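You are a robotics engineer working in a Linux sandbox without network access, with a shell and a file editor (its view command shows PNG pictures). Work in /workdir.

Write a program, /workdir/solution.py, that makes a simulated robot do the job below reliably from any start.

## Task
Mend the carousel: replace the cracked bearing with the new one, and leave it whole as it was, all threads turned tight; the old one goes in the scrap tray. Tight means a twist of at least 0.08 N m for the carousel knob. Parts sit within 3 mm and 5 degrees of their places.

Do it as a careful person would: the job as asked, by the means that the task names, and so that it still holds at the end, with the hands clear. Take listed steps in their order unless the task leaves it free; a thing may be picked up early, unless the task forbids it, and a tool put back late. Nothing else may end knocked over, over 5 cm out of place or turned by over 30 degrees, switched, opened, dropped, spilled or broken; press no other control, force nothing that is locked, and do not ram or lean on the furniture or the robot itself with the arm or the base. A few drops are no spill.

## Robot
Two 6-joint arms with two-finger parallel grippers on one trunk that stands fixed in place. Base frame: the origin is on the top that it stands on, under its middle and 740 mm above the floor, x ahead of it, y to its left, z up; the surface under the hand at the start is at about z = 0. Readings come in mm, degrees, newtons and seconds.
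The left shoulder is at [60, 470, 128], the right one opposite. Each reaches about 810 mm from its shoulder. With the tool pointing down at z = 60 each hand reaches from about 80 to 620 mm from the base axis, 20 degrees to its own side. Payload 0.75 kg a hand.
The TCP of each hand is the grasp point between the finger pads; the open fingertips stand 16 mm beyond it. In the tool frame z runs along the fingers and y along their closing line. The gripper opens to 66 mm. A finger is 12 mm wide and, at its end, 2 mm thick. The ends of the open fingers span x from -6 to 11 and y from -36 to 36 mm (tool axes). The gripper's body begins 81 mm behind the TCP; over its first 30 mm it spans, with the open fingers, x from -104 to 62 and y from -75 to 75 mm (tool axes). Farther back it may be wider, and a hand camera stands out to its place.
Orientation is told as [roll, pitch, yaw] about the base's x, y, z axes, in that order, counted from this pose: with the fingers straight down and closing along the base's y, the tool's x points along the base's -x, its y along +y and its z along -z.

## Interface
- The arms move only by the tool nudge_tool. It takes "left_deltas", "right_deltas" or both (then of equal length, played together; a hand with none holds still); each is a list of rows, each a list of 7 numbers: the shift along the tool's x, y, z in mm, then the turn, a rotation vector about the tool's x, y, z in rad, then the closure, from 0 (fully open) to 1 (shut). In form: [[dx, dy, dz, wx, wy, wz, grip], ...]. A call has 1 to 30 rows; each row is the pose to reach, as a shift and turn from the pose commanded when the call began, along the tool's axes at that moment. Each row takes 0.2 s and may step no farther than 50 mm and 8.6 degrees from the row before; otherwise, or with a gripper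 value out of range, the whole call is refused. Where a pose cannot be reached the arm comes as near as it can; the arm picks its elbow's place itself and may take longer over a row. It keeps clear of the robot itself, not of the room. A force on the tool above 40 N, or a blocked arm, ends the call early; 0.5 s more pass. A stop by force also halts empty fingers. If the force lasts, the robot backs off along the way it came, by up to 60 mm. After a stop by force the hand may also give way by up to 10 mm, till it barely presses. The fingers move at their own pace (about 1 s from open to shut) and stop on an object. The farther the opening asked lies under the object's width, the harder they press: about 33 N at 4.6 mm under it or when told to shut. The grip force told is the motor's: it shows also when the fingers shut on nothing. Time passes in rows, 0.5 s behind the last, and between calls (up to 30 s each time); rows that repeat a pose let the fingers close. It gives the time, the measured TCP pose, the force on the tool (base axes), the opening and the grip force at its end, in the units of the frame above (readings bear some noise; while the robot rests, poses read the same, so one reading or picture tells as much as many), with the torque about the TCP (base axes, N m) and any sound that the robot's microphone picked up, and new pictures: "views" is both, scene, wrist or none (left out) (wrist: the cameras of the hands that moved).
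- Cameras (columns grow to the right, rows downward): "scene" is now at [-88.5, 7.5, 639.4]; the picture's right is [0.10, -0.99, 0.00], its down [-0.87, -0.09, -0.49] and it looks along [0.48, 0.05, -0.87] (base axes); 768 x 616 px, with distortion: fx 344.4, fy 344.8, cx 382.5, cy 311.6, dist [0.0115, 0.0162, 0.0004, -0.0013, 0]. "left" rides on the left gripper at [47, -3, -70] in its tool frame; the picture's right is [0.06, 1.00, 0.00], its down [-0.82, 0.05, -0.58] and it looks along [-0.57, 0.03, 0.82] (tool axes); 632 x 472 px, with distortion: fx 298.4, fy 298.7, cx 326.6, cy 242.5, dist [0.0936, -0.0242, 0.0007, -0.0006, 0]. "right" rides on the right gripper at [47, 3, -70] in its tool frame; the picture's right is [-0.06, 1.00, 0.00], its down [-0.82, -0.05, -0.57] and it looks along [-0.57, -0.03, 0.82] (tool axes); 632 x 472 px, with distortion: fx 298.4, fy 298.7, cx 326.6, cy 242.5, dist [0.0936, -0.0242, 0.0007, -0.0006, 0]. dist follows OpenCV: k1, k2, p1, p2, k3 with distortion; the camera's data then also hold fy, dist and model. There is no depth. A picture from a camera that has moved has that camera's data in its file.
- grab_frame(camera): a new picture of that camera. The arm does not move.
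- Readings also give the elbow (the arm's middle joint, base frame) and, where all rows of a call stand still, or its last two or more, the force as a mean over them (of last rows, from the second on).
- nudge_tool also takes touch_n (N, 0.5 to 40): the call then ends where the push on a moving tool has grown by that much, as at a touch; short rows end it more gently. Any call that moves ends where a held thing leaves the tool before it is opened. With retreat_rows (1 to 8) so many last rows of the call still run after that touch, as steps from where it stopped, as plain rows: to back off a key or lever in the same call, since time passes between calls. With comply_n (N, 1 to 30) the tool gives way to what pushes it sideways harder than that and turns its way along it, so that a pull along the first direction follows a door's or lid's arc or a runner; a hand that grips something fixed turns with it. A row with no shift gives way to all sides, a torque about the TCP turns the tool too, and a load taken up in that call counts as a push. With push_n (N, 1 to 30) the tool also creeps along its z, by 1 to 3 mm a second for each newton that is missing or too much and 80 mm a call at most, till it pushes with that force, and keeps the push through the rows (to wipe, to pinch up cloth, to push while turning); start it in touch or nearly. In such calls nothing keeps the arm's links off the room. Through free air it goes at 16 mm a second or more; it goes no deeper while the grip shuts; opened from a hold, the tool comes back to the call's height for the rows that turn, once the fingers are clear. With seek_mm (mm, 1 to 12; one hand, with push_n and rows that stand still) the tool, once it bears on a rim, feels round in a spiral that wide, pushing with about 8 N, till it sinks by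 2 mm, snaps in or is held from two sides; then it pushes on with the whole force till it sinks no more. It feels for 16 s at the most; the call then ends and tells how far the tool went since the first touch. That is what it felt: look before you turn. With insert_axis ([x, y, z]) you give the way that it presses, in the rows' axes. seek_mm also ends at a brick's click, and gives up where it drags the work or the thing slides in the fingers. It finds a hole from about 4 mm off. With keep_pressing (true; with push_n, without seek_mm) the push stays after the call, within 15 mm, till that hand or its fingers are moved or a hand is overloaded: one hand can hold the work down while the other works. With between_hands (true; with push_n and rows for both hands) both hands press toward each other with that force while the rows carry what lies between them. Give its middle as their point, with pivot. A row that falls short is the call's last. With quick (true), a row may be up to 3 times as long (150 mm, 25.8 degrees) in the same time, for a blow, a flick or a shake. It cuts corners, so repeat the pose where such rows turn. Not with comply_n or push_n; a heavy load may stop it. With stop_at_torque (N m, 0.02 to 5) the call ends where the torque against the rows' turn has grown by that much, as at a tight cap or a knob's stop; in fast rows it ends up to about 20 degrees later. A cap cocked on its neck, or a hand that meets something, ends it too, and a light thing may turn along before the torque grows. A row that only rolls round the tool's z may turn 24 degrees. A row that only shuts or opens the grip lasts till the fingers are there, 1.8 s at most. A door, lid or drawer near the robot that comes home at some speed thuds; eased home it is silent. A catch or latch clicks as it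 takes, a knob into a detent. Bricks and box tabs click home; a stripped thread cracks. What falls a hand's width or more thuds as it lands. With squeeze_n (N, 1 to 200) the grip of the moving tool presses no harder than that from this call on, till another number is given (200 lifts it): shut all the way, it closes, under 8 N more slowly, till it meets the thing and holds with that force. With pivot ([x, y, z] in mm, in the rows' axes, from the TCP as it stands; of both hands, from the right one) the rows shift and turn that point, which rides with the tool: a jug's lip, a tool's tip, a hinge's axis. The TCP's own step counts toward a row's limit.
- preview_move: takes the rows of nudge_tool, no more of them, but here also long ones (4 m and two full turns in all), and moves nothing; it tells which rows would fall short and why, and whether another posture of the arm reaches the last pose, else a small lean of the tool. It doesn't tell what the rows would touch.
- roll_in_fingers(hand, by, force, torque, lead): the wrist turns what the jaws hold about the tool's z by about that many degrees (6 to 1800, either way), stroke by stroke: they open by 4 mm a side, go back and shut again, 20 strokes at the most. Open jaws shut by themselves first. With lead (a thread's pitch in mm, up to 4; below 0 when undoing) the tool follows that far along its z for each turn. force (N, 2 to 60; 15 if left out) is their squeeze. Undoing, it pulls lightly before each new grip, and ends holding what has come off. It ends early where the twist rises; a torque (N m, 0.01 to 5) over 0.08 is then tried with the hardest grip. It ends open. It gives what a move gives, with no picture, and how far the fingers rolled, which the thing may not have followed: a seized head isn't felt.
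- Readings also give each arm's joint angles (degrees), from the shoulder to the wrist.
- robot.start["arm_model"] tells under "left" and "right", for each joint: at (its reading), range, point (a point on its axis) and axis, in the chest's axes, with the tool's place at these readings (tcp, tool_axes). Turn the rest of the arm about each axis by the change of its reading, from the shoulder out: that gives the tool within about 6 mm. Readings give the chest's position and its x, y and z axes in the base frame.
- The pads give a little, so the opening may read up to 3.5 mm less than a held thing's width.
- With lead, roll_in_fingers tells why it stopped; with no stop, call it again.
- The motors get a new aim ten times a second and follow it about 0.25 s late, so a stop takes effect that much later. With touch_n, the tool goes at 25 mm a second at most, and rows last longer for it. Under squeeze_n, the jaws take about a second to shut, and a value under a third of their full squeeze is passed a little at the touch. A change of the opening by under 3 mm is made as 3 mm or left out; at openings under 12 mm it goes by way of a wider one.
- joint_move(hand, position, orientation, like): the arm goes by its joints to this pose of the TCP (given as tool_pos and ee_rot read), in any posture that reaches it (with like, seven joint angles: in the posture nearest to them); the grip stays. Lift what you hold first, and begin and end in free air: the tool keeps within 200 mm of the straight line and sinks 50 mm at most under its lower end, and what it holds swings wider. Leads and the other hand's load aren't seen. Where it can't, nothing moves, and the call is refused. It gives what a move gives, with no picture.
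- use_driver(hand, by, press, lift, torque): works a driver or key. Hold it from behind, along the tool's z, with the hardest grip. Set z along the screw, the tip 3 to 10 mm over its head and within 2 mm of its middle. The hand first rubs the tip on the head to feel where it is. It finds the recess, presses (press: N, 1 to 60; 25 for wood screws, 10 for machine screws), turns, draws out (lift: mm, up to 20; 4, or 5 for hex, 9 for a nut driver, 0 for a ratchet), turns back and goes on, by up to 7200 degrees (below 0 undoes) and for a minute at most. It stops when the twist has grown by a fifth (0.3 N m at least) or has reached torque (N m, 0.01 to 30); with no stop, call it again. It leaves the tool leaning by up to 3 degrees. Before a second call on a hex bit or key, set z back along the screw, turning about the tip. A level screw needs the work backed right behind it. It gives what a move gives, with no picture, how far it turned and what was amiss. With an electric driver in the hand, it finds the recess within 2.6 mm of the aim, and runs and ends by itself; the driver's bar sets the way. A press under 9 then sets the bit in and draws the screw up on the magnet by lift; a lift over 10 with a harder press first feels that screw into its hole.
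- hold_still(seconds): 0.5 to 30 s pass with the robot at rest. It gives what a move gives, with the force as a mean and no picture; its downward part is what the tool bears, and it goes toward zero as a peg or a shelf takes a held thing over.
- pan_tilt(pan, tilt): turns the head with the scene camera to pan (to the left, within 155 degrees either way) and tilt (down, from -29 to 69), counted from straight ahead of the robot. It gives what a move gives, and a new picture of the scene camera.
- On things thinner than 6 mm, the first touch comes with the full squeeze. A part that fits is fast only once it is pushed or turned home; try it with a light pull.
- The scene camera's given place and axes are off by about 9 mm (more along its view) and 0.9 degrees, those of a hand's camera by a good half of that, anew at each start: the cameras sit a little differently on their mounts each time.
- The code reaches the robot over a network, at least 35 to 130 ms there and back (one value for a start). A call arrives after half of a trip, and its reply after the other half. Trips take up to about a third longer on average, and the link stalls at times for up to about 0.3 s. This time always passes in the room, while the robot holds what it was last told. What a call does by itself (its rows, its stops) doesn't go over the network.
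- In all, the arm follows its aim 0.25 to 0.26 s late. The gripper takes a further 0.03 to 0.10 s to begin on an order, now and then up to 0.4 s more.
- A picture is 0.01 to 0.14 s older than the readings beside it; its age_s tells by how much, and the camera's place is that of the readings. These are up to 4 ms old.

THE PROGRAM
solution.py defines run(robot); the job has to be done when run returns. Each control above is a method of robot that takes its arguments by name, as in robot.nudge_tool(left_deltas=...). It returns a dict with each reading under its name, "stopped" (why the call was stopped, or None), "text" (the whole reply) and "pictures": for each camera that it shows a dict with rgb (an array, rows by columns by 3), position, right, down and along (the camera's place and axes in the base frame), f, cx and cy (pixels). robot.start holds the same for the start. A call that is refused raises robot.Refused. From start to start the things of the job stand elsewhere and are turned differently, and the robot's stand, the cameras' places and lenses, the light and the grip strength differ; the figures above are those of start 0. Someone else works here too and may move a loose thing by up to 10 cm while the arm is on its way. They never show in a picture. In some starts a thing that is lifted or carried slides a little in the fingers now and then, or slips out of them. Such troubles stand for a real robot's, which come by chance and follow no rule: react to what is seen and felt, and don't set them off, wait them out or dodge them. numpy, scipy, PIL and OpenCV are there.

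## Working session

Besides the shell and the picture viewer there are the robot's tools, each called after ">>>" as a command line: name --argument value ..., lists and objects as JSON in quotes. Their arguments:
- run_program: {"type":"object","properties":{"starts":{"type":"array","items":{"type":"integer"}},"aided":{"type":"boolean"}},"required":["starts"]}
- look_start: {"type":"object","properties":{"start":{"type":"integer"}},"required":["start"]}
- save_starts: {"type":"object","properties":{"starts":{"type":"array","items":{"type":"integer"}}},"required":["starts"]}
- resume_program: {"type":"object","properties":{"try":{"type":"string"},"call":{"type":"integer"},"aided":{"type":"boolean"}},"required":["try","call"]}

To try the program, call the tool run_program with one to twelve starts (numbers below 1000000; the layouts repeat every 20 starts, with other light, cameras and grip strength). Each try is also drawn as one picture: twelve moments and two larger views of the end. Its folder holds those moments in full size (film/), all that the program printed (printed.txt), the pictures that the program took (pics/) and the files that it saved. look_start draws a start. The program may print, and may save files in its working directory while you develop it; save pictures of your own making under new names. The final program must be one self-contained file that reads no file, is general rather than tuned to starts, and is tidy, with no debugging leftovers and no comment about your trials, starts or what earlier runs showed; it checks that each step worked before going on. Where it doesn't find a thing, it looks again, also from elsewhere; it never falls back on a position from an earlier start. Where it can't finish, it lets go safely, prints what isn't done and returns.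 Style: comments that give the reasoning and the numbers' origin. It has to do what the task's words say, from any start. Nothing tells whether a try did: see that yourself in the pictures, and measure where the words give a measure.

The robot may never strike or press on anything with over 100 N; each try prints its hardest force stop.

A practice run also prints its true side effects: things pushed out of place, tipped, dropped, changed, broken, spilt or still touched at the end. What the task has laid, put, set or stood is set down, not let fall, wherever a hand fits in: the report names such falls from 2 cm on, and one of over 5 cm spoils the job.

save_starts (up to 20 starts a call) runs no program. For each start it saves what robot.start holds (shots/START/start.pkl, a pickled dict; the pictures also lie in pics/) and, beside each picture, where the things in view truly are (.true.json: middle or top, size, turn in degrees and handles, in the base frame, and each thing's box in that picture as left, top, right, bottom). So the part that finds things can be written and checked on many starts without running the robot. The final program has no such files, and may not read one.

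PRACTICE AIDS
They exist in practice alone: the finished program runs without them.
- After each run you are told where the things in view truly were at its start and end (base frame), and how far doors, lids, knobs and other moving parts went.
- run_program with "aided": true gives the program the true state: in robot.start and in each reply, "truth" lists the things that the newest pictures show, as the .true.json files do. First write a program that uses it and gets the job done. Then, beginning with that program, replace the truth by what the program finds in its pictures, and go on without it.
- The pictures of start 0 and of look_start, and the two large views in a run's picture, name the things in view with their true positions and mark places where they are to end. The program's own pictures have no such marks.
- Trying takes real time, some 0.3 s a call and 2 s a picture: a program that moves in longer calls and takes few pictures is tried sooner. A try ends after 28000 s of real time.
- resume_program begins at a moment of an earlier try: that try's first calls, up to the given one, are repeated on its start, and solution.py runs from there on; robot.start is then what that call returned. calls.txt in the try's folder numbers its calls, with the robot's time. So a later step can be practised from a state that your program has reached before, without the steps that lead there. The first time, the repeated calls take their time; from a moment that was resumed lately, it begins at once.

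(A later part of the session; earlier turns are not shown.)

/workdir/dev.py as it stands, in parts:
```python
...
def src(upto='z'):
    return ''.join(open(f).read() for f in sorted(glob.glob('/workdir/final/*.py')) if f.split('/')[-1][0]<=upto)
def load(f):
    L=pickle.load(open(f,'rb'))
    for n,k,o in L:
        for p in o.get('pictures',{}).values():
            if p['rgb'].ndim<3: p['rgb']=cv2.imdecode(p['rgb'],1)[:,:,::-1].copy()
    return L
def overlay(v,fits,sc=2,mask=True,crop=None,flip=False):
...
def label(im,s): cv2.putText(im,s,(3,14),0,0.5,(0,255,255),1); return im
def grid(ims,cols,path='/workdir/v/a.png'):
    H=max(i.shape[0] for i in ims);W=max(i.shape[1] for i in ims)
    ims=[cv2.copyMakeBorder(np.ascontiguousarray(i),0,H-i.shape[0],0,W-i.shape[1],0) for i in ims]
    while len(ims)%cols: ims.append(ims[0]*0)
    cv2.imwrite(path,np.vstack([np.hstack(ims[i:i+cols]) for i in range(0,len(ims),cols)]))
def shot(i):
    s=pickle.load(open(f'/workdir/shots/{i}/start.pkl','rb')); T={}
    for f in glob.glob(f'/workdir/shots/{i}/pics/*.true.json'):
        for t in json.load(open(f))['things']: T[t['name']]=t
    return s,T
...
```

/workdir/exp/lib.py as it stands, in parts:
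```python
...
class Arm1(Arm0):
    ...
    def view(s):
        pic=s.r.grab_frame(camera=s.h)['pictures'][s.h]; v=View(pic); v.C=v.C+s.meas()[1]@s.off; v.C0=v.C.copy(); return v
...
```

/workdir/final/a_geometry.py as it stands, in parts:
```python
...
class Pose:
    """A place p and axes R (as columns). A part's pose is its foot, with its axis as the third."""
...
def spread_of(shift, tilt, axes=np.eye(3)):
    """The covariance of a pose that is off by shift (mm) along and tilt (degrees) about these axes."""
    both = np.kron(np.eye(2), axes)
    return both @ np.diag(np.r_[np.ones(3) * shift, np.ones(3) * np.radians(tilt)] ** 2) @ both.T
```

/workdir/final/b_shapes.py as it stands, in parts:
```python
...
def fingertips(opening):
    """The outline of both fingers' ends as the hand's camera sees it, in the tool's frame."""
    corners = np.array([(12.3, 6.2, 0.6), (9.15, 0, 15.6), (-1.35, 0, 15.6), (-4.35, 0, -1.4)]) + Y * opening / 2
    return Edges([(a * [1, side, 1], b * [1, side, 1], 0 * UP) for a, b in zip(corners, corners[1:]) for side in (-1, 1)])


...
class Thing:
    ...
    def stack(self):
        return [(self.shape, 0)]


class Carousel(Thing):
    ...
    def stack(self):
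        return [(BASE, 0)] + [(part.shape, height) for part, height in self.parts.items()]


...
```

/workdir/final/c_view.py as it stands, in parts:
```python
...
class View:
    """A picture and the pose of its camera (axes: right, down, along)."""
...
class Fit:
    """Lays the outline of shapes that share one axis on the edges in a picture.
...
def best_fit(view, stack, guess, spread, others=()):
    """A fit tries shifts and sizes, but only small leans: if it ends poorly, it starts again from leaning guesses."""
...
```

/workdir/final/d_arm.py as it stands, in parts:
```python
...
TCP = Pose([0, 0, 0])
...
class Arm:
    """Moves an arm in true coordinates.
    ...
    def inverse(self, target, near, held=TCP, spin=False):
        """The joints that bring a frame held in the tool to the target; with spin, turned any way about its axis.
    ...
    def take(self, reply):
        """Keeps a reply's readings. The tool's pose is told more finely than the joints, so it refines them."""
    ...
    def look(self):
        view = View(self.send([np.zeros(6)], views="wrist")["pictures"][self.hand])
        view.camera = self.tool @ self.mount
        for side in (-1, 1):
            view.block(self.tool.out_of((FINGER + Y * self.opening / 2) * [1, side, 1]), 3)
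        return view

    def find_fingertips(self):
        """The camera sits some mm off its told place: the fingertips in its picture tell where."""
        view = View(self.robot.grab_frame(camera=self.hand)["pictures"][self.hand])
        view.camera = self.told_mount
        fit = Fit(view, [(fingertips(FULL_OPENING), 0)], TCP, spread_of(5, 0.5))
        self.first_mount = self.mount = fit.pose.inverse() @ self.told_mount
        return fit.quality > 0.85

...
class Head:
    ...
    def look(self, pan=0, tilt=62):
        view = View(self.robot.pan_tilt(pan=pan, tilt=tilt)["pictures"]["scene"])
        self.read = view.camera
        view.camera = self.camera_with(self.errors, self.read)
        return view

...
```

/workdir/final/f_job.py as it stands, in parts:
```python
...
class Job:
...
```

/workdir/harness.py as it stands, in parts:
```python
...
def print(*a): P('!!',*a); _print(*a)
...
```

```bash
cd /workdir && cat harness.py && cat t/lib.py t/sum.py t/show.py t/pics.py t/track.py exp/e17.py && cat dev.py | head -80
```

```text
# ======== dev harness ========
import sys as _sys, pickle as _pickle, traceback as _tb, os as _os
_sys.path.insert(0,'/workdir')
import dev as _dev
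_print=print; _log=open('dev.txt','w'); _R=[None]; _fits=[]
def P(*a):
    _print(_R[0].n if _R[0] else 0,*a,file=_log); _log.flush()
class Rec:
    def __init__(s,robot,run=None,upto=0,replay=True):
        s.r=robot; s.old=_dev.load(f'/workdir/runs/{run}/log.pkl')[:upto+1] if run else [('start',{},robot.start)]
        s.log=s.old[:1] if replay else list(s.old); s.start=s.old[0][2]; s.last=s.log[-1][2]; s.Refused=robot.Refused; s.T={}; _R[0]=s
        for s.n,l in enumerate(s.log): s.note(l[2])
    def note(s,o):
        for t in o.get('truth',[]) or []:
            t['n']=s.n; s.T[t['name']]=t
    def __getattr__(s,n):
        f=getattr(s.r,n)
        def g(**k):
            o=s.old[s.n+1][2] if s.n+1<len(s.old) else f(**k); s.log.append((n,k,_small(o))); s.n+=1; s.note(o)
            if 'left_tool_pos' in o: s.last=o
            if o.get('stopped'): P('   [stop]',o['stopped'])
            for ln in o.get('text','').split('\n'):
                if 'sound' in ln.lower() or 'heard' in ln.lower(): P('   [snd]',ln)
            return o
        return g
    def true(s,nm):
        return [(t['centre'],t['yaw'],t['tilt'],t['n']) for k,t in s.T.items() if nm in k and 'centre' in t]
    def save(s,name='log.pkl'):
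        _pickle.dump([(n,k,_small(o)) for n,k,o in s.log],open(name,'wb'))
def _small(o):
    return dict(o,pictures={c:dict(p,rgb=cv2.imencode('.png',p['rgb'][:,:,::-1])[1] if p['rgb'].ndim==3 else p['rgb']) for c,p in o.get('pictures',{}).items()})
def _wrap(cls,name,after=None,before=None):
    if not hasattr(cls,name): return
    f=getattr(cls,name)
    def g(self,*a,**k):
        b=before(self,*a,**k) if before else None
        r=f(self,*a,**k)
        if after: after(self,r,b,*a,**k)
        return r
    setattr(cls,name,g)
def _lean(ax): return np.degrees(ax[:2])
def _fit_done(f,r,b,view,stack,pose,spread,others=()):
    f.guess=pose; _fits[:]=[g for g in _fits[-11:] if g.view is f.view]+[f]
_wrap(Fit,'__init__',_fit_done)
def _keep(f,tag):
    _os.makedirs('fits',exist_ok=True)
    cv2.imwrite(f'fits/{_R[0].n:04d}_{tag}.jpg',_dev.label(_dev.overlay(f.view,[f],2,flip=f.view.rgb.shape[1]<700),f'{_R[0].n} {tag} q={f.quality:.2f}'),[1,85])
def _tr(nm): return _R[0].true('base' if nm=='carousel' else nm)
def _F(a): return np.array(_R[0].last[a.hand+'_ft_force'])
_sight=Job.sight
def sight(self,arm,thing,*a,**k):
    try: return _sight(self,arm,thing,*a,**k)
    finally:
        f=_fits[-1]; P('  sight',arm.hand[0],thing.name,f'q={f.quality:.2f}',f.pose.p,'d',f.pose.p-f.guess.p,'lean',_lean(f.pose.axis),_tr(thing.name)); _keep(f,thing.name.split()[-1])
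Job.sight=sight
_hold=Job.check_hold
def check_hold(self,arm,*a,**k):
    del _fits[:]; part,held=arm.load
    try: return _hold(self,arm,*a,**k)
    finally:
        P('  hold',part.name,'w',arm.opening,'q',np.round([f.quality for f in _fits],2),'in',held.p-part.held.p,'d',arm.load[1].p-held.p,round(float(np.degrees(held.way_to_axis(arm.load[1])[4])),1),'at',(arm.tool@arm.load[1]).p,_tr(part.name))
        if _fits: _keep(max(_fits,key=lambda f:f.quality),'hold')
Job.check_hold=check_hold
_wrap(Job,'height_of',lambda j,r,b,part,view:(P('  height',part.name,r and round(r,1),f'q={_fits[-1].quality:.2f}'),_keep(_fits[-1],'height')))
_wrap(Survey,'find',lambda s,r,b,thing,*x:(P('  find',thing.name,r and (round(r.quality,2),r.pose.p,r.pose.axis),_tr(thing.name)),r and _keep(r,'find')))
def _settled(a,r,n,end,held=TCP,within=0): 
    m=(a.tool@held).way_to_axis(a.forward(end)@held); P('  settle',_R[0].n-n,m[:3],np.degrees(m[3:]),'q',np.round(np.degrees(a.read)))
_wrap(Arm,'settle',_settled,lambda *a,**k:_R[0].n)
_wrap(Arm,'lower',lambda a,r,b,target,held,*x,**k:P('  lower',r and round(r,1),'rel',target.into((a.tool@held).p),'at',(a.tool@held).p,'aim',(a.forward(a.aim)@held).p,'F',_F(a)))
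_wrap(Arm,'roll_to',lambda a,r,b,d,*x,**k:P('  roll',round(d),r,'w',a.opening,a.tool.p,'twist',round(a.twist,2),'F',_F(a),_tr('knob')))
_wrap(Job,'comes_off',lambda j,r,z,a,*x:P('  comes_off',r,round(a.tool.p[2]-z,1)),lambda j,a,*x:a.tool.p[2])
_wrap(Job,'lift',lambda j,r,b,a,pose,h:P('  lift',(a.tool@a.load[1]).p-pose.raised(h).p,'F',_F(a)))
_wrap(Job,'break_loose',lambda j,r,n,a:P('  loose at',2+2*(_R[0].n-n-1)),lambda *a:_R[0].n)
_wrap(Calibration,'add',lambda c,r,b,eye,view,fit:(P('  cal',getattr(eye,'hand','head'),f'q={fit.quality:.2f}',r.p,'cost',round(c.result.cost,1),np.degrees(eye.offsets) if hasattr(eye,'offsets') else eye.errors,_tr('carousel')),_keep(fit,'cal')))
class _Pk(_pickle.Pickler):
    def persistent_id(s,o): return 'robot' if isinstance(o,Rec) else next((k for k in ('BASE','BEARING','DISH','SPACER','DISC','COLLAR','KNOB','TRAY') if o is globals()[k]),None)
    def reducer_override(s,o):
        if type(o).__name__ in ('Job','Arm','Head','Pose','Thing','Part','Carousel'): return _dev.make,(type(o).__name__,),o.__dict__
        return NotImplemented
class _Up(_pickle.Unpickler):
    def persistent_load(s,k): return _R[0] if k=='robot' else globals()[k]
def snap(j):
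    _os.makedirs('snap',exist_ok=True); _Pk(open(f'snap/{_R[0].n}.pkl','wb')).dump(j)
def resume(robot,run,n):
    r=Rec(robot,run,n,False); _dev.G=globals(); return r,_Up(open(f'/workdir/runs/{run}/snap/{n}.pkl','rb')).load()
for _n in ('lay_aside','put_on','tighten','clear_hands','hold_down','inspect'): _wrap(Job,_n,None,lambda j,*a,**k:snap(j))
_wrap(Arm,'go',lambda a,r,b,end,step=0,free=True:None if free else P('      go',a.forward(a.aim).p,'lag',a.tool.p-a.forward(a.aim).p,'F',_F(a)))
def brief(a):
    o=_R[0].last; h=a.hand; return f"tool {a.tool.p} aim {a.forward(a.aim).p} r {o[h+'_ee_rot']} F {o[h+'_ft_force']} T {o[h+'_ft_torque']} w {a.opening}"
for _n in ('pull_off','pick_up','set_down','scrap','put_on','start_thread','tighten','clear_hands','put_back','locate','inspect','hold_down','stand_up'):
    _wrap(Job,_n,None,lambda j,*a,_n=_n,**k:P('==',_n,*[x.name for x in a if isinstance(x,Thing)],f"t={_R[0].last['t']:.0f}"))
_wrap(Job,'free_spot',lambda j,r,b,arm,part:P('  spot',part.name,r))
_wrap(Job,'sway_in',lambda j,r,n,a:P('  sway',r,_R[0].n-n),lambda j,a:_R[0].n)
def print(*a): P('!!',*a); _print(*a)
_run=run
def run(robot):
    r=Rec(robot)
    try: _run(r)
    except Exception: P(_tb.format_exc()[-900:])
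    finally: r.save()
def go_on(robot,name,n,prep=None):
    """resumes the real run loop from a snapshot"""
    global Job
    r,j=resume(robot,name,n); J=Job
    try:
        if prep: prep(r,j)
        class _J:
            def __new__(c,robot): return j
        ch,ts=j.clear_hands,j.take_stock; first=[1]
        j.clear_hands=lambda:None if first else ch()
        j.take_stock=lambda:(first.pop(),j.__dict__.pop('clear_hands'),j.__dict__.pop('take_stock')) if first else ts()
        _run.__globals__['Job']=_J; _Pk.job=J; _run(r)
    except Exception: P(_tb.format_exc()[-900:])
    finally: r.save()
_inj={'rows':None}
_send=Arm.send
def send(a,rows,**k):
    """injects a slip after _inj['rows'] rows of carrying"""
    if _inj['rows'] is None or a.load is None or a.closure<0.99 or k: return _send(a,rows,**k)
    n=_inj['rows']; _inj['rows']-=len(rows)
    if n>=len(rows): return _send(a,rows,**k)
    _inj['rows']=None; rows=list(rows)+[rows[-1]]*3; op=float(max(0,1-(a.opening+14)/66)); part,held=a.load
    a.take(a.robot.nudge_tool(**{a.hand+'_deltas':[[*map(float,r),1.0 if i<n else op] for i,r in enumerate(rows[:min(n+4,30)])]}))
    P('!! injected slip',part.name,'near',(a.tool@held).p)
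    a.take(a.robot.nudge_tool(**{a.hand+'_deltas':[[0,0,0,0,0,0,1.0]]}))
    a.take(a.robot.joint_move(hand=a.hand,position=_R[0].last[a.hand+'_tool_pos'],orientation=_R[0].last[a.hand+'_ee_rot']))
    a.aim,a.sent,a.way=a.joints,a.read.copy(),np.zeros(6)
    raise Trouble('the held thing left the tool (injected)')
Arm.send=send
# offline: rebuild job state and views from a logged run
from dev import *
import dev,os
exec(src())
dev.G=globals()
class _Up(pickle.Unpickler):
    def persistent_load(s,k): return None if k=='robot' else globals()[k]
_logs={}
def log(run):
    if run not in _logs: _logs.clear(); _logs[run]=pickle.load(open(f'/workdir/runs/{run}/log.pkl','rb'))
    return _logs[run]
def state(run,n):
    ks=sorted(int(f[:-4]) for f in os.listdir(f'/workdir/runs/{run}/snap')); k=max([x for x in ks if x<=n and x>0] or [ks[1]])
    return _Up(open(f'/workdir/runs/{run}/snap/{k}.pkl','rb')).load()
def truth(run,n):
    T={}
    for _,_,o in log(run)[:n+1]:
        for t in o.get('truth',[]) or []: T[t['name']]=t
    return T
def view_at(run,n,j=None):
    j=j or state(run,n); o=log(run)[n][2]; (c,p),=o['pictures'].items()
    p=dict(p,rgb=cv2.imdecode(p['rgb'],1)[:,:,::-1].copy()); o=dict(o,pictures={c:p})
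    if c=='scene':
        v=View(p); v.camera=j.head.camera_with(j.head.errors,v.camera); return j,j.head,v
    a=j.arms[c=='right']; a.take(o); a.send=lambda *x,**k:o; v=a.look(); return j,a,v
import sys,glob,re,numpy as np
for d in sorted(glob.glob(f'runs/{sys.argv[1]}*')):
    L=open(d+'/dev.txt').read().split('\n'); g=lambda pat:[float(m.group(1)) for l in L for m in [re.search(pat,l)] if m]
    cal=g(r' cal .*q=([\d.]+)'); si=g(r' sight .*q=([\d.]+)'); h=g(r' height .*q=([\d.]+)'); ho=[max(map(float,m.group(1).split())) for l in L for m in [re.search(r' hold .* q \[([\d. ]+)\]',l)] if m]
    tw=g(r' roll .*twist ([-\d.]+)')
    print(d[5:],'calls',L[-2].split()[0],'min q cal',min(cal,default=0),'sight',sorted(si)[:2],'height',sorted(h)[:2],'hold',sorted(ho)[:2],'loose',g(r'loose at (\d+)'),'sways',sum(' sway ' in l for l in L),'twist',tw[-3:])
    for l in L:
        if ('!!' in l and 'is mended' not in l) or ('[stop]' in l and 'torque grew' not in l) or '[snd]' in l or 'Error' in l or 'sway False' in l: print('     ',l[:170])
from dev import *
run,a,b=sys.argv[1],int(sys.argv[2]),int(sys.argv[3]); full=len(sys.argv)>4
L=pickle.load(open(f'runs/{run}/log.pkl','rb'))
for i in range(a,min(b+1,len(L))):
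    n,k,o=L[i]; h='left' if 'left_deltas' in k or k.get('hand')=='left' else 'right'
    if h+'_tool_pos' not in o: print(i,n,k); continue
    rows=k.get(h+'_deltas',[])
    print(i,n,h[0],len(rows),np.round(rows[-1],2) if rows else '',{x:y for x,y in k.items() if 'deltas' not in x},'t',o['t'],o[h+'_tool_pos'],o[h+'_ee_rot'],'F',o[h+'_ft_force'],'T',o[h+'_ft_torque'],'w',o[h+'_gripper_width'],'q',o[h+'_joint angles'],o['stopped'] or '')
    if full: print(o['text'][:900]); print(np.round(rows,3))
    if 'truth' in o and o.get('pictures'): print('      ',[(t['name'].split()[-1],t['centre'],t['tilt']) for t in o['truth'] if 'centre' in t and ('bearing' in t['name'] or 'base' in t['name'])])
from dev import *
# pics.py run cols scale [x0,y0,x1,y1] calls...
run,cols,sc=sys.argv[1],int(sys.argv[2]),float(sys.argv[3]); a=sys.argv[4:]
box=[int(x) for x in a.pop(0).split(',')] if ',' in a[0] else None
L=pickle.load(open(f'runs/{run}/log.pkl','rb')); ims=[]
for i in map(int,a):
    for c,p in L[i][2]['pictures'].items():
        im=cv2.imdecode(p['rgb'],1)
        if c!='scene': im=im[::-1,::-1]
        if box: im=im[box[1]:box[3],box[0]:box[2]]
        ims.append(label(cv2.resize(im,None,fx=sc,fy=sc,interpolation=cv2.INTER_CUBIC if sc>1 else cv2.INTER_AREA),f'{i} {c}'))
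grid(ims,cols)
from dev import *
# track.py name runs...: changes of a thing's true pose
nm=sys.argv[1]
for run in sys.argv[2:]:
    L=pickle.load(open(f'runs/{run}/log.pkl','rb')); last=None; print(run)
    for i,(n,k,o) in enumerate(L):
        for t in o.get('truth',[]) or []:
            if nm in t['name'] and 'centre' in t:
                v=(*t['centre'],t['yaw'],t['tilt'])
                if last is None or max(abs(np.array(v)-last))>1.5: print(' ',i,np.array(v).astype(int).tolist(),end=''); last=v
    print()

def run(robot):
    r=Rec(robot); rng=np.random.default_rng(int(abs(r.start['left_tool_pos'][0]*10+r.start['right_tool_pos'][1]*1000)))
    try:
        j=Job(r); j.clear_hands(); j.calibrate(); j.take_stock(); a=j.arms_for(j.carousel)[0]
        off=j.carousel.pose.p[:2]-r.true('base')[0][0][:2]
        for part in j.above[::-1]:
            j.pull_off(j.use(a),part); _inj['rows']=int(max(rng.integers(-8,30),0)); n=_inj['rows']
            try: j.set_down(a,j.spots[part]); _inj['rows']=None; continue
            except Trouble: pass
            snap(j); j.clear_hands(); j.head.look(); j.head.look(35,55); t=r.T[part.name]; c=np.array(t['centre']); b=np.array(r.true('base')[0][0])
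            P('!! DROP',part.name,'row',n,'at',c,'tilt',t['tilt'],'from axis',round(norm((c-b)[:2])),'seen',t['n'])
            p=np.r_[c[:2]+off,0]; out=heading(a.bearing_of(p))
            for back,z,tilt in ((70,215,10),(25,max(c[2]+65,190 if norm((c-b)[:2])<170 else 0),10)):
                q=a.solve(a.facing(p+z*UP-back*out,tilt))
                if q is not None and p[0]<r.true('leaflet')[0][0][0]-110: j.travel(a,q); a.look(); P('   view',part.name)
            if c[2]<30: part.pose=Pose(p)
            elif norm((c-b)[:2])<5: j.lay_aside(part) if j.back_on_spindle(part) else P('not seen on spindle')
    except Exception: P(_tb.format_exc()[-400:])
    finally: r.save()
import glob,pickle,json,sys,time,numpy as np,cv2
np.set_printoptions(precision=2,suppress=True,linewidth=220)
def src(upto='z'):
    return ''.join(open(f).read() for f in sorted(glob.glob('/workdir/final/*.py')) if f.split('/')[-1][0]<=upto)
def load(f):
    L=pickle.load(open(f,'rb'))
    for n,k,o in L:
        for p in o.get('pictures',{}).values():
            if p['rgb'].ndim<3: p['rgb']=cv2.imdecode(p['rgb'],1)[:,:,::-1].copy()
    return L
def overlay(v,fits,sc=2,mask=True,crop=None,flip=False):
    im=v.rgb[:,:,::-1].copy()
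    if mask: im[(v.free==0),0]=np.minimum(im[(v.free==0),0].astype(int)+30,255)
    im=cv2.resize(im,None,fx=sc,fy=sc,interpolation=cv2.INTER_CUBIC); U=[]
    for f in fits:
        P,uv,n=f.outline()
        if len(P)==0: continue
        off,c=v.edges(uv,n,2); U.append(uv)
        for q,o,cc in zip(uv,off,c):
            cv2.circle(im,(int(round(((q[0]+.5)*sc-.5)*16)),int(round(((q[1]+.5)*sc-.5)*16))),10,(0,255,0) if abs(o)<0.8 and cc>2.5 else (0,0,255),-1,cv2.LINE_AA,4)
    if crop and U:
        U=np.vstack(U); c=(U.min(0)+U.max(0))/2*sc; x=int(np.clip(c[0]-crop[0]/2,0,max(im.shape[1]-crop[0],0))); y=int(np.clip(c[1]-crop[1]/2,0,max(im.shape[0]-crop[1],0))); im=im[y:y+crop[1],x:x+crop[0]]
    return np.ascontiguousarray(im[::-1,::-1] if flip else im)
def label(im,s): cv2.putText(im,s,(3,14),0,0.5,(0,255,255),1); return im
def grid(ims,cols,path='/workdir/v/a.png'):
    H=max(i.shape[0] for i in ims);W=max(i.shape[1] for i in ims)
    ims=[cv2.copyMakeBorder(np.ascontiguousarray(i),0,H-i.shape[0],0,W-i.shape[1],0) for i in ims]
    while len(ims)%cols: ims.append(ims[0]*0)
    cv2.imwrite(path,np.vstack([np.hstack(ims[i:i+cols]) for i in range(0,len(ims),cols)]))
def shot(i):
    s=pickle.load(open(f'/workdir/shots/{i}/start.pkl','rb')); T={}
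    for f in glob.glob(f'/workdir/shots/{i}/pics/*.true.json'):
        for t in json.load(open(f))['things']: T[t['name']]=t
    return s,T
def ba(fits,P,mk,free,its,minq=0.45,prior=1.0):
    """fits: [(Fit,key)]; mk(P,key)->stack. Adjusts shape parameters."""
    from scipy.spatial import cKDTree
    for it in range(its):
        H=np.eye(len(free))*prior; b=np.zeros(len(free))
        for f,key in fits:
            f.stack=mk(P,key); f.refine(2); f.refine(2)
            if f.quality<minq: continue
            X,uv,n=f.outline(); off,c=f.view.edges(uv,n,2); w=np.clip((c-1)/5,0,1)/(1+(off/0.7)**2)**2
            J=np.einsum('ni,nij->nj',n,f.slopes(X)); Jp=np.zeros((len(uv),len(free))); st=f.stack
            for j,k in enumerate(free):
                f.stack=mk(dict(P,**{k:P[k]+0.02}),key)
                if all(np.array_equal(getattr(a[0],'profile',getattr(a[0],'edges',0)),getattr(b_[0],'profile',getattr(b_[0],'edges',0))) for a,b_ in zip(st,f.stack)): continue
                _,u2,_=f.outline(); d,i=cKDTree(u2).query(uv); Jp[:,j]=np.where(d<0.2,((u2[i]-uv)*n).sum(1)/0.02,0)
            f.stack=st
            A=J.T@(J*w[:,None])+f.prior; B=J.T@(Jp*w[:,None]); H+=Jp.T@(Jp*w[:,None])-B.T@np.linalg.solve(A,B); b+=Jp.T@(w*off)
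        d=np.linalg.solve(H,b)
        for k,x in zip(free,d): P[k]+=1.2*np.clip(x,-.7,.7)
    print({k:round(float(P[k]),2) for k in free}); print(np.round([f.quality for f,_ in fits],2))
def replay(run):
    """yields (name,kwargs,reply,truth dict) of a logged run"""
    T={}
    for n,k,o in load(f'/workdir/runs/{run}/log.pkl'):
        for t in o.get('truth',[]) or []: T[t['name']]=t
        yield n,k,o,dict(T)
G={}
def make(name): return object.__new__(G[name])
```

```bash
cd /workdir && cat runs/027_start22/dev.txt | cut -c1-250 | head -30; ls runs/027_start22/fits; head -20 runs/027_start28/dev.txt | cut -c1-250; cat py
```

```text
0 == clear_hands t=0
6 == locate carousel t=4
7   find carousel (0.86, array([237.49, 171.74,   0.9 ]), array([ 0.01, -0.  ,  1.  ])) [([250.0, 150.0, 79.0], -90.0, 0, 7)]
8   cal head q=0.82 [242.55 170.8    0.  ] cost 0.4 [-0.01  0.77  2.31  0.01  0.   -0.  ] [([250.0, 150.0, 79.0], -90.0, 0, 8)]
16 Traceback (most recent call last):
  File "solution.py", line 1464, in run
    j=Job(r); j.clear_hands(); j.calibrate(); j.take_stock(); a=j.arms_for(j.carousel)[0]
                               ~~~~~~~~~~~^^
  File "solution.py", line 968, in calibrate
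    raise Trouble(f"the {arm.hand} camera does not show the carousel")
<run_path>.Trouble: the right camera does not show the carousel

0007_find.jpg
0008_cal.jpg
0 == clear_hands t=0
5 !! the left camera does not show the fingertips well
6 == locate carousel t=5
7   find carousel (0.86, array([259.08,  48.56,   1.47]), array([ 0.01, -0.  ,  1.  ])) [([250.0, 50.0, 79.0], -90.0, 0, 2)]
8   cal head q=0.87 [264.17  48.05   0.  ] cost 0.5 [-0.01  1.17  3.63  0.01  0.   -0.  ] [([250.0, 50.0, 79.0], -90.0, 0, 2)]
10   cal right q=0.79 [261.73  53.59   0.  ] cost 1.3 [-0.28  0.04  0.14 -0.47 -0.45  1.92] [([250.0, 50.0, 79.0], -90.0, 0, 10)]
12   cal right q=0.74 [254.06  52.23   0.  ] cost 6.4 [-0.73 -0.01 -0.01  0.72  0.21 -1.68] [([250.0, 50.0, 79.0], -90.0, 0, 12)]
14   cal right q=0.73 [254.38  52.99   0.  ] cost 7.4 [-0.72  0.02  0.02  0.71 -0.07 -1.7 ] [([250.0, 50.0, 79.0], -90.0, 0, 14)]
16   cal right q=0.74 [254.4   53.24   0.  ] cost 9.3 [-0.73  0.04  0.02  0.83 -0.16 -1.61] [([250.0, 50.0, 79.0], -90.0, 0, 16)]
19   cal left q=0.76 [254.92  52.43   0.  ] cost 10.8 [-0.28 -0.46 -0.41  0.56  0.94  3.01] [([250.0, 50.0, 79.0], -90.0, 0, 19)]
21   cal left q=0.83 [255.54  51.07   0.  ] cost 17.9 [-0.84 -0.65  0.09  0.99  0.33  1.58] [([250.0, 50.0, 79.0], -90.0, 0, 21)]
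23   cal left q=0.77 [255.57  51.     0.  ] cost 18.5 [-0.87 -0.68  0.12  0.98  0.31  1.61] [([250.0, 50.0, 79.0], -90.0, 0, 23)]
25   cal left q=0.75 [255.61  51.02   0.  ] cost 22.2 [-0.85 -0.73  0.19  0.78  0.2   1.44] [([250.0, 50.0, 79.0], -90.0, 0, 25)]
27   cal left q=0.84 [254.96  51.46   0.  ] cost 39.1 [-0.8  -0.62  0.1   0.84  0.26  1.6 ] [([250.0, 50.0, 79.0], -90.0, 0, 27)]
30   cal left q=0.89 [254.37  51.72   0.  ] cost 46.9 [-0.84 -0.66  0.18  1.    0.25  1.5 ] [([250.0, 50.0, 79.0], -90.0, 0, 30)]
32 == locate scrap tray t=85
33   find scrap tray (0.88, array([ 325.95, -149.19,   -5.51]), array([ 0.  , -0.01,  1.  ])) [([314.0, -151.0, 15.0], 98.0, 0, 33)]
33 == locate new bearing t=86
34   find new bearing (0.88, array([  98.8 , -203.25,   -2.38]), array([-0., -0.,  1.])) [([88.0, -200.0, 8.0], -148.0, 0, 34)]
35   spot ring dish [220. 240.   0.]
#!/bin/bash
cd /workdir && PYTHONPATH=$PYTHONPATH:/workdir exec python "$@"
```

```bash
cd /workdir && ./py t/show.py 027_start22 0 20 | cut -c1-220; nproc; free -g
```

```text
0 start r 0  {} t 0.0 [299.9, -470.5, 324.0] [0.0, 1.0, -0.5] F [0.2, 0.9, 0.3] T [0.0, 0.01, -0.02] w 65.9 q [-0.2, -19.1, 0.0, 91.1, 0.0, 109.0, 0.3] 
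       [('bearing', [338.0, 22.0, 8.0], 0), ('base', [250.0, 150.0, 79.0], 0)]
1 joint_move l 0  {'hand': 'left', 'position': [289.6571008892157, 469.89989732718203, 306.54342751259003], 'orientation': [2.137405771093373e-05, -1.6499999998807793, 1.3794587374853556e-05], 'like': [0.0056644891367739
2 nudge_tool l 1 [0. 0. 0. 0. 0. 0. 0.] {} t 2.3 [291.9, 468.8, 302.6] [0.0, -0.9, 0.0] F [1.7, -1.0, 2.2] T [0.02, 0.0, 0.03] w 65.9 q [0.3, -22.8, 0.0, 98.4, 0.0, 103.6, 0.2] 
3 joint_move r 0  {'hand': 'right', 'position': [289.6566628197711, -470.09991172111563, 306.54312761735315], 'orientation': [-0.0001551109676224295, -1.6499999933961498, -1.2496435313992334e-05], 'like': [-0.00731979847
4 nudge_tool r 1 [0. 0. 0. 0. 0. 0. 0.] {} t 4.0 [291.2, -471.0, 303.3] [0.0, -0.8, -0.4] F [2.8, 0.1, 2.6] T [0.0, 0.04, -0.02] w 65.9 q [-0.2, -22.9, 0.0, 98.3, 0.0, 103.8, 0.1] 
5 grab_frame {'camera': 'left'}
6 grab_frame {'camera': 'right'}
7 pan_tilt r 0  {'pan': 0, 'tilt': 62} t 5.7 [290.9, -471.0, 302.9] [0.0, -0.8, -0.4] F [3.2, -0.7, 2.9] T [-0.05, 0.07, -0.02] w 65.9 q [-0.2, -22.9, 0.0, 98.4, 0.0, 103.8, 0.1] 
       [('bearing', [338.0, 22.0, 8.0], 0), ('base', [250.0, 150.0, 79.0], 0)]
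8 pan_tilt r 0  {'pan': 0, 'tilt': 62} t 7.2 [290.8, -470.9, 302.7] [0.0, -0.8, -0.4] F [1.1, -0.1, 3.0] T [-0.02, 0.07, -0.05] w 65.9 q [-0.2, -22.9, 0.0, 98.4, 0.0, 103.8, 0.1] 
       [('bearing', [338.0, 22.0, 8.0], 0), ('base', [250.0, 150.0, 79.0], 0)]
9 nudge_tool r 26 [ 80.54 536.78  24.53  -0.26  -0.3   -1.28   0.  ] {} t 13.3 [213.8, 65.6, 268.6] [-0.1, -19.8, 74.3] F [-2.6, -8.1, -4.7] T [0.07, -0.02, 0.0] w 65.9 q [73.9, 31.7, 0.0, 37.9, 0.1, 90.6, -0.4] 
10 nudge_tool r 1 [0. 0. 0. 0. 0. 0. 0.] {'views': 'wrist'} t 14.0 [213.6, 65.7, 268.7] [-0.1, -19.8, 74.3] F [-1.1, -7.2, -4.4] T [0.04, 0.0, 0.01] w 65.9 q [74.0, 31.7, 0.0, 37.9, 0.1, 90.6, -0.4] 
       [('bearing', [338.0, 22.0, 8.0], 0), ('base', [250.0, 150.0, 79.0], 0)]
11 nudge_tool r 8 [ 8.96  0.63 69.72 -0.   -0.45  0.01  0.  ] {} t 16.7 [218.2, 83.1, 190.7] [0.0, -44.7, 74.4] F [1.9, 4.5, 1.0] T [-0.08, 0.01, 0.05] w 65.9 q [74.0, 16.5, 0.0, 86.3, 0.6, 32.6, -0.9] 
12 nudge_tool r 1 [0. 0. 0. 0. 0. 0. 0.] {'views': 'wrist'} t 17.4 [218.1, 83.0, 190.7] [0.0, -44.7, 74.4] F [2.5, 5.1, -0.3] T [-0.04, -0.01, 0.04] w 65.9 q [74.0, 16.5, 0.0, 86.3, 0.6, 32.6, -0.9] 
       [('bearing', [338.0, 22.0, 8.0], 0), ('base', [250.0, 150.0, 79.0], 0)]
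13 nudge_tool r 12 [-20.47  -0.52 -28.44   0.08   0.25   0.61   0.  ] {} t 21.2 [214.9, 73.2, 233.0] [18.3, -24.5, 35.2] F [-0.5, -4.9, -1.5] T [0.0, -0.04, 0.04] w 65.9 q [74.2, 21.4, 0.0, 64.7, -0.2, 63.6, 34.9] 
14 nudge_tool r 1 [0. 0. 0. 0. 0. 0. 0.] {'views': 'wrist'} t 22.1 [214.8, 73.3, 233.2] [18.3, -24.5, 35.2] F [-1.2, -4.4, -1.7] T [0.0, -0.04, 0.02] w 65.9 q [74.2, 21.4, 0.0, 64.7, -0.2, 63.6, 34.9] 
       [('bearing', [338.0, 22.0, 8.0], 0), ('base', [250.0, 150.0, 79.0], 0)]
15 nudge_tool r 20 [ 0.97  0.86  3.13 -0.01  0.   -1.23  0.  ] {} t 27.4 [213.5, 76.5, 232.0] [-18.2, -24.7, 112.8] F [-0.6, -2.9, 0.0] T [0.07, 0.07, -0.06] w 65.9 q [74.3, 22.0, 0.0, 64.0, 0.1, 63.7, -34.6] 
16 nudge_tool r 1 [0. 0. 0. 0. 0. 0. 0.] {'views': 'wrist'} t 28.1 [213.5, 76.5, 232.0] [-18.2, -24.7, 112.8] F [-0.6, -2.8, -0.3] T [0.01, 0.06, -0.03] w 65.9 q [74.3, 22.0, 0.0, 64.0, 0.1, 63.7, -34.6] 
       [('bearing', [338.0, 22.0, 8.0], 0), ('base', [250.0, 150.0, 79.0], 0)]
2
               total        used        free      shared  buff/cache   available
Mem:               3           0           3           0           0           3
Swap:              0           0           0
```

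```bash
cd /workdir && cat > t/c22.py <<'E'
from dev import *
exec(src())
class R: pass
L=load('runs/027_start22/log.pkl'); r=R(); r.start=L[0][2]
a=Arm(r,'right'); r.grab_frame=lambda camera:L[6][2]; print(a.find_fingertips(), (a.told_mount.inverse()@a.mount).p)
j=Job(r); ims=[]
for n in (10,12,14,16):
    o=L[n][2]; a.take(o); a.send=lambda *x,**k:o; v=a.look()
    for p in ([242.55,170.8,0],[250,150,0]):
        t=time.time(); f=best_fit(v,j.carousel.stack(),Pose(p),spread_of(15,3)); print(n,round(f.quality,2),f.pose.p,np.degrees(f.pose.axis[:2]),round(time.time()-t,1))
        if n<14: ims.append(overlay(v,[f],1,flip=True))
grid(ims,2)
E
./py t/c22.py
```

```text
True [ 4.69 -3.32 -8.35]
10 0.4 [243.51 136.87 -20.6 ] [ 1.85 -0.09] 0.3
10 0.83 [234.75 130.1   -4.18] [5.08 1.62] 0.1
12 0.38 [253.03 131.86 -13.44] [4.64 4.32] 0.6
12 0.41 [256.48 139.02  -8.63] [ 1.74 -0.87] 0.5
14 0.45 [240.95 129.63  -9.11] [5.33 3.31] 0.4
14 0.51 [235.79 124.9   -5.36] [6.23 3.65] 0.4
16 0.36 [244.57 132.25 -13.99] [3.79 3.74] 0.4
16 0.76 [237.33 131.4   -5.75] [5.61 1.39] 0.4
```

View /workdir/v/a.png

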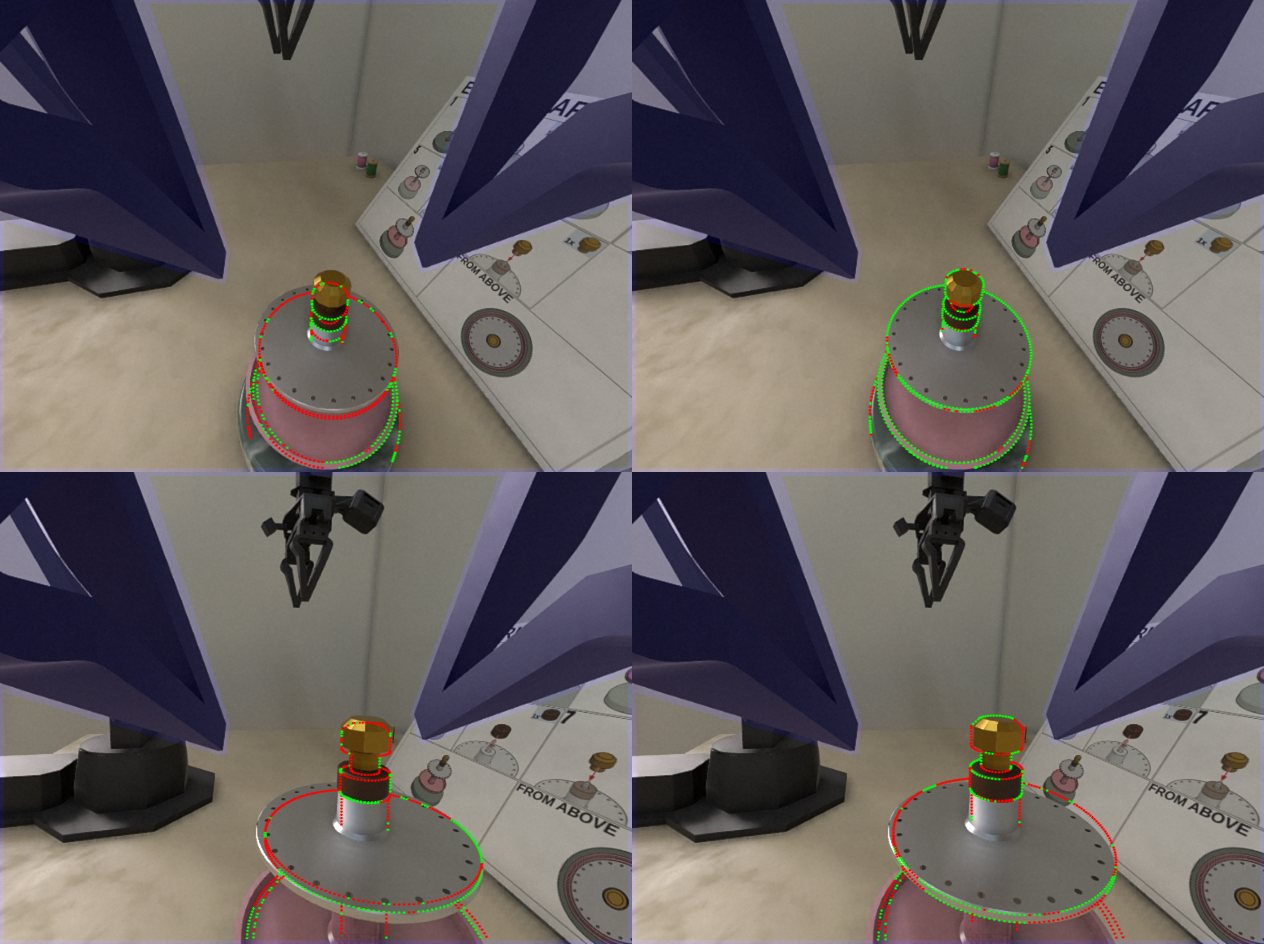

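```bash
cd /workdir && cat > t/c28.py <<'E'
from dev import *
exec(src())
class R: pass
ims=[]
for d in sorted(glob.glob('runs/02[467]*')):
    L=pickle.load(open(d+'/log.pkl','rb'))[:7]
    for n,k,o in L:
        for p in o.get('pictures',{}).values(): p['rgb']=cv2.imdecode(p['rgb'],1)[:,:,::-1].copy() if p['rgb'].ndim<3 else p['rgb']
    r=R(); r.start=L[0][2]; s=d[5:]
    for h,n in (('left',5),('right',6)):
        a=Arm(r,h); view=View(L[n][2]['pictures'][h]); view.camera=a.told_mount
        f=Fit(view,[(fingertips(66),0)],TCP,spread_of(5,0.5)); s+=f'  {f.quality:.2f} {f.pose.p.round(1)}'
        if f.quality<0.9: ims.append(label(overlay(view,[f],1,flip=True),d))
    print(s)
grid(ims,2)
for i in range(20):
    s,T=shot(i); c=T['marble carousel base']; print(i,c.get('centre',c.get('middle')),[ (k,T[k].get('centre',T[k].get('middle'))[:2]) for k in T if k in('scrap tray','new bearing','leaflet')],[k for k in T if k not in ('marble carousel base','cracked bearing','new bearing','ring dish','spacer sleeve','earring disc','walnut collar','carousel knob','scrap tray','leaflet')])
E
./py t/c28.py; grep -h " sway " runs/02[46]*/dev.txt | awk '{print $3,$4}' | sort | uniq -c
```

```text
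024_start31  0.97 [-7.5  2.3  8.3]  0.97 [ 2.4 -4.4 -3.6]
      2 False 2
      3 False 3
      3 False 7
     12 True 2
      3 True 3
      1 True 4
      1 True 5Traceback (most recent call last):
  File "/workdir/t/c28.py", line 6, in <module>
    L=pickle.load(open(d+'/log.pkl','rb'))[:7]
                  ~~~~^^^^^^^^^^^^^^^^^^^
FileNotFoundError: [Errno 2] No such file or directory: 'runs/024_start32/log.pkl'
```

View /workdir/v/a.png

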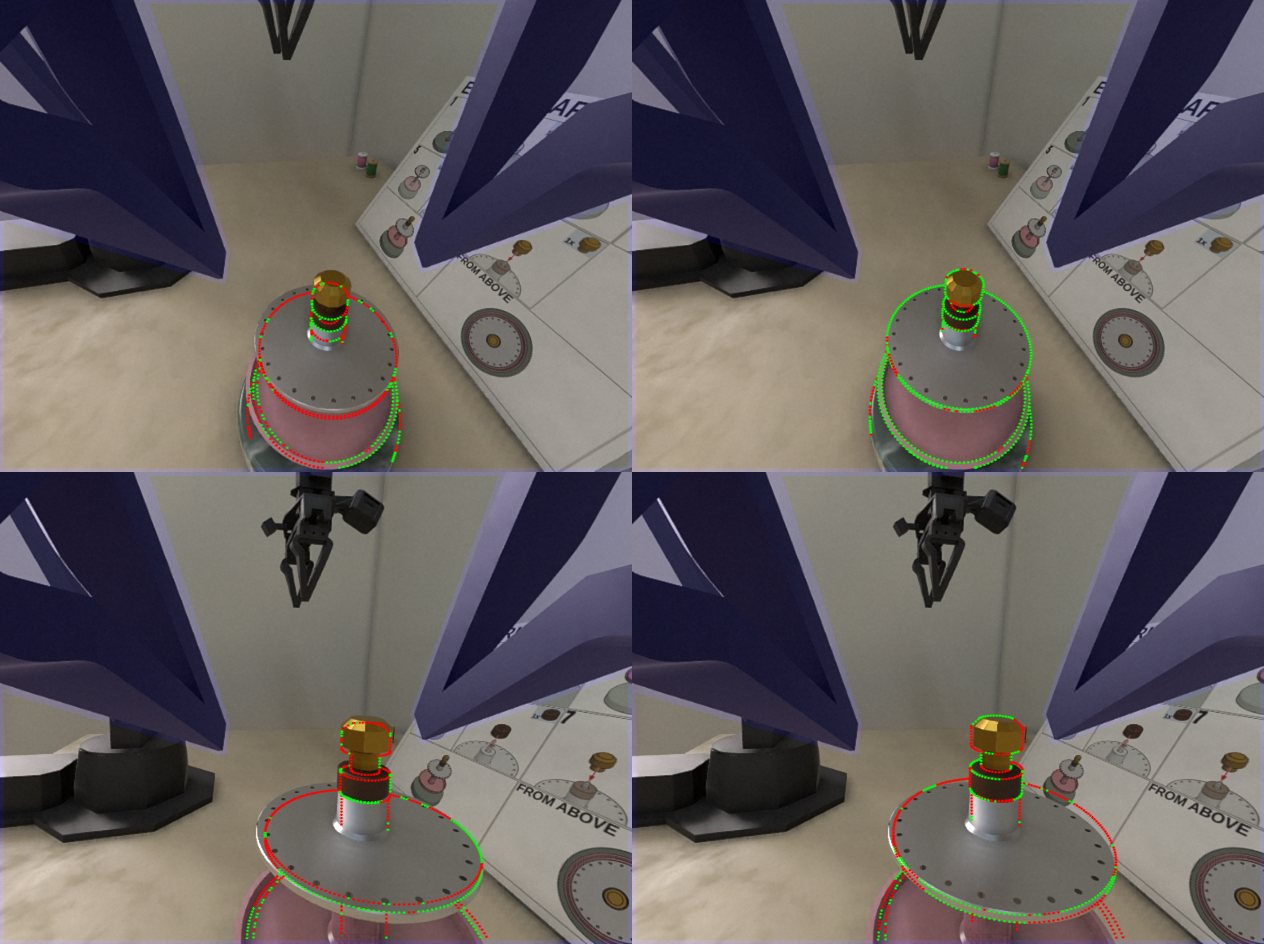

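```bash
cd /workdir && sed -i "s#for d in sorted(glob.glob('runs/02\[467\]\*')):#for d in [f[:-8] for f in sorted(glob.glob('runs/02[467]*/log.pkl'))]:#" t/c28.py && ./py t/c28.py
```

```text
024_start31  0.97 [-7.5  2.3  8.3]  0.97 [ 2.4 -4.4 -3.6]
024_start34  0.98 [-1.9  2.   2.6]  0.97 [-0.2 -7.1 -2.8]
024_start36  0.96 [-1.5  1.   0.1]  0.98 [0.4 0.5 6.4]
024_start37  0.98 [-1.3  1.8  3.5]  0.99 [-1.3  2.1  1.4]
024_start38  0.98 [-8.3  1.9 11.5]  0.95 [-6.8  5.2  6.4]
026_start39  0.98 [-2.4 -0.4  2.8]  0.98 [-4.   1.3  7.7]
026_start40  0.98 [-2.3 -2.  -0.7]  0.99 [-3.5 -3.2 -1.6]
026_start41  0.99 [ 6.1 -3.7 -1.2]  0.98 [-1.4  1.8 -0.7]
026_start42  0.96 [-4.9 -0.4 -0.8]  0.98 [-7.8 -1.8  9.2]
026_start43  0.98 [-1.3  1.5 -3.5]  0.96 [-1.3 -2.6  3.9]
026_start44  0.98 [1.8 4.1 4.2]  0.95 [-7.9 -4.1  6.4]
026_start45  0.98 [-2.2  2.5  9.7]  0.99 [-4.9  3.3 10.5]
026_start46  0.94 [ 5.7 -8.2 -5.1]  0.98 [ 2.7 -4.2 -1.5]
027_start21  0.98 [ 6.  -6.3 -4.7]  0.99 [-2.9  1.3  7.8]
027_start22  0.95 [ 2.1 -3.7 -5.4]  0.97 [-7.5 -5.4  4.7]
027_start23  1.00 [ 2.5  0.7 11.4]  0.99 [7.6 2.6 3.1]
027_start24  0.99 [ 1.6 -0.3  4.8]  0.98 [-0.8  1.1 -0.3]
027_start25  1.00 [1.6 4.9 5.3]  0.98 [0.2 2.  0.2]
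027_start26  0.98 [-8.7 -4.6  7.3]  0.98 [ 1.9 -2.4 -5.2]
027_start27  0.99 [-3.5 -0.8 13.4]  0.96 [ 3.9  1.9 -3.8]
027_start28  0.70 [-1.4  0.4 12.8]  0.98 [ 5.   3.1 -2.7]
027_start29  0.98 [ 1.7 -3.2 -1.6]  0.93 [ 2.9 -1.5 -2.4]
027_start30  0.98 [ 3.3 -1.6  0.1]  0.99 [2.6 1.1 0.4]
0 [300.0, 150.0, 79.0] [('new bearing', [239.0, -128.0]), ('scrap tray', [354.0, -14.0]), ('leaflet', [590.0, 154.0])] ['scrap']
1 [300.0, 100.0, 79.0] [('new bearing', [290.0, -34.0]), ('scrap tray', [306.0, -177.0]), ('leaflet', [536.0, 149.0])] ['scrap']
2 [250.0, 150.0, 79.0] [('new bearing', [338.0, 22.0]), ('leaflet', [526.0, 248.0])] ['scrap', 'ball of yarn']
3 [300.0, 100.0, 79.0] [('new bearing', [273.0, -37.0]), ('leaflet', [558.0, 202.0]), ('scrap tray', [446.0, -117.0])] ['scrap']
4 [200.0, 50.0, 79.0] [('new bearing', [95.0, -120.0]), ('leaflet', [448.0, 47.0]), ('scrap tray', [247.0, -132.0])] ['scrap']
5 [250.0, 100.0, 79.0] [('new bearing', [230.0, -18.0]), ('leaflet', [502.0, 211.0]), ('scrap tray', [344.0, -162.0])] ['scrap']
6 [250.0, 0.0, 79.0] [('new bearing', [288.0, -287.0]), ('scrap tray', [260.0, -161.0]), ('leaflet', [564.0, 55.0])] ['scrap', 'thread spool']
7 [300.0, 150.0, 79.0] [('new bearing', [220.0, -125.0]), ('scrap tray', [330.0, -55.0]), ('leaflet', [606.0, 104.0])] ['scrap']
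8 [250.0, 50.0, 79.0] [('new bearing', [88.0, -200.0]), ('scrap tray', [314.0, -151.0]), ('leaflet', [518.0, 57.0])] ['scrap']
9 [300.0, 100.0, 79.0] [('new bearing', [276.0, -57.0]), ('leaflet', [495.0, 191.0]), ('scrap tray', [129.0, -38.0])] ['scrap']
10 [250.0, 50.0, 79.0] [('new bearing', [167.0, -172.0]), ('leaflet', [471.0, 104.0]), ('scrap tray', [262.0, -114.0])] ['scrap']
11 [250.0, 50.0, 79.0] [('new bearing', [183.0, -63.0]), ('leaflet', [457.0, 154.0]), ('scrap tray', [188.0, -215.0])] ['scrap']
12 [250.0, 150.0, 79.0] [('new bearing', [201.0, -47.0]), ('leaflet', [556.0, 134.0])] ['scrap', 'ball of yarn']
13 [300.0, 150.0, 79.0] [('new bearing', [329.0, -138.0]), ('scrap tray', [290.0, -26.0]), ('leaflet', [592.0, 187.0])] ['scrap', 'ball of yarn']
14 [300.0, 50.0, 79.0] [('new bearing', [157.0, -72.0]), ('scrap tray', [268.0, -105.0]), ('leaflet', [538.0, -13.0])] ['scrap']
15 [300.0, 150.0, 79.0] [('new bearing', [180.0, 54.0]), ('leaflet', [501.0, 28.0])] ['scrap', 'ball of yarn']
16 [150.0, 150.0, 79.0] [('new bearing', [144.0, -10.0]), ('leaflet', [417.0, 164.0])] ['scrap', 'ball of yarn']
17 [200.0, 100.0, 79.0] [('new bearing', [165.0, -66.0]), ('leaflet', [460.0, -19.0]), ('scrap tray', [280.0, -106.0])] ['scrap']
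18 [300.0, 50.0, 79.0] [('new bearing', [259.0, -68.0]), ('scrap tray', [350.0, -210.0]), ('leaflet', [582.0, -41.0])] ['scrap']
19 [300.0, 100.0, 79.0] [('new bearing', [375.0, -28.0]), ('scrap tray', [376.0, -130.0]), ('leaflet', [574.0, 85.0])] ['scrap']
```

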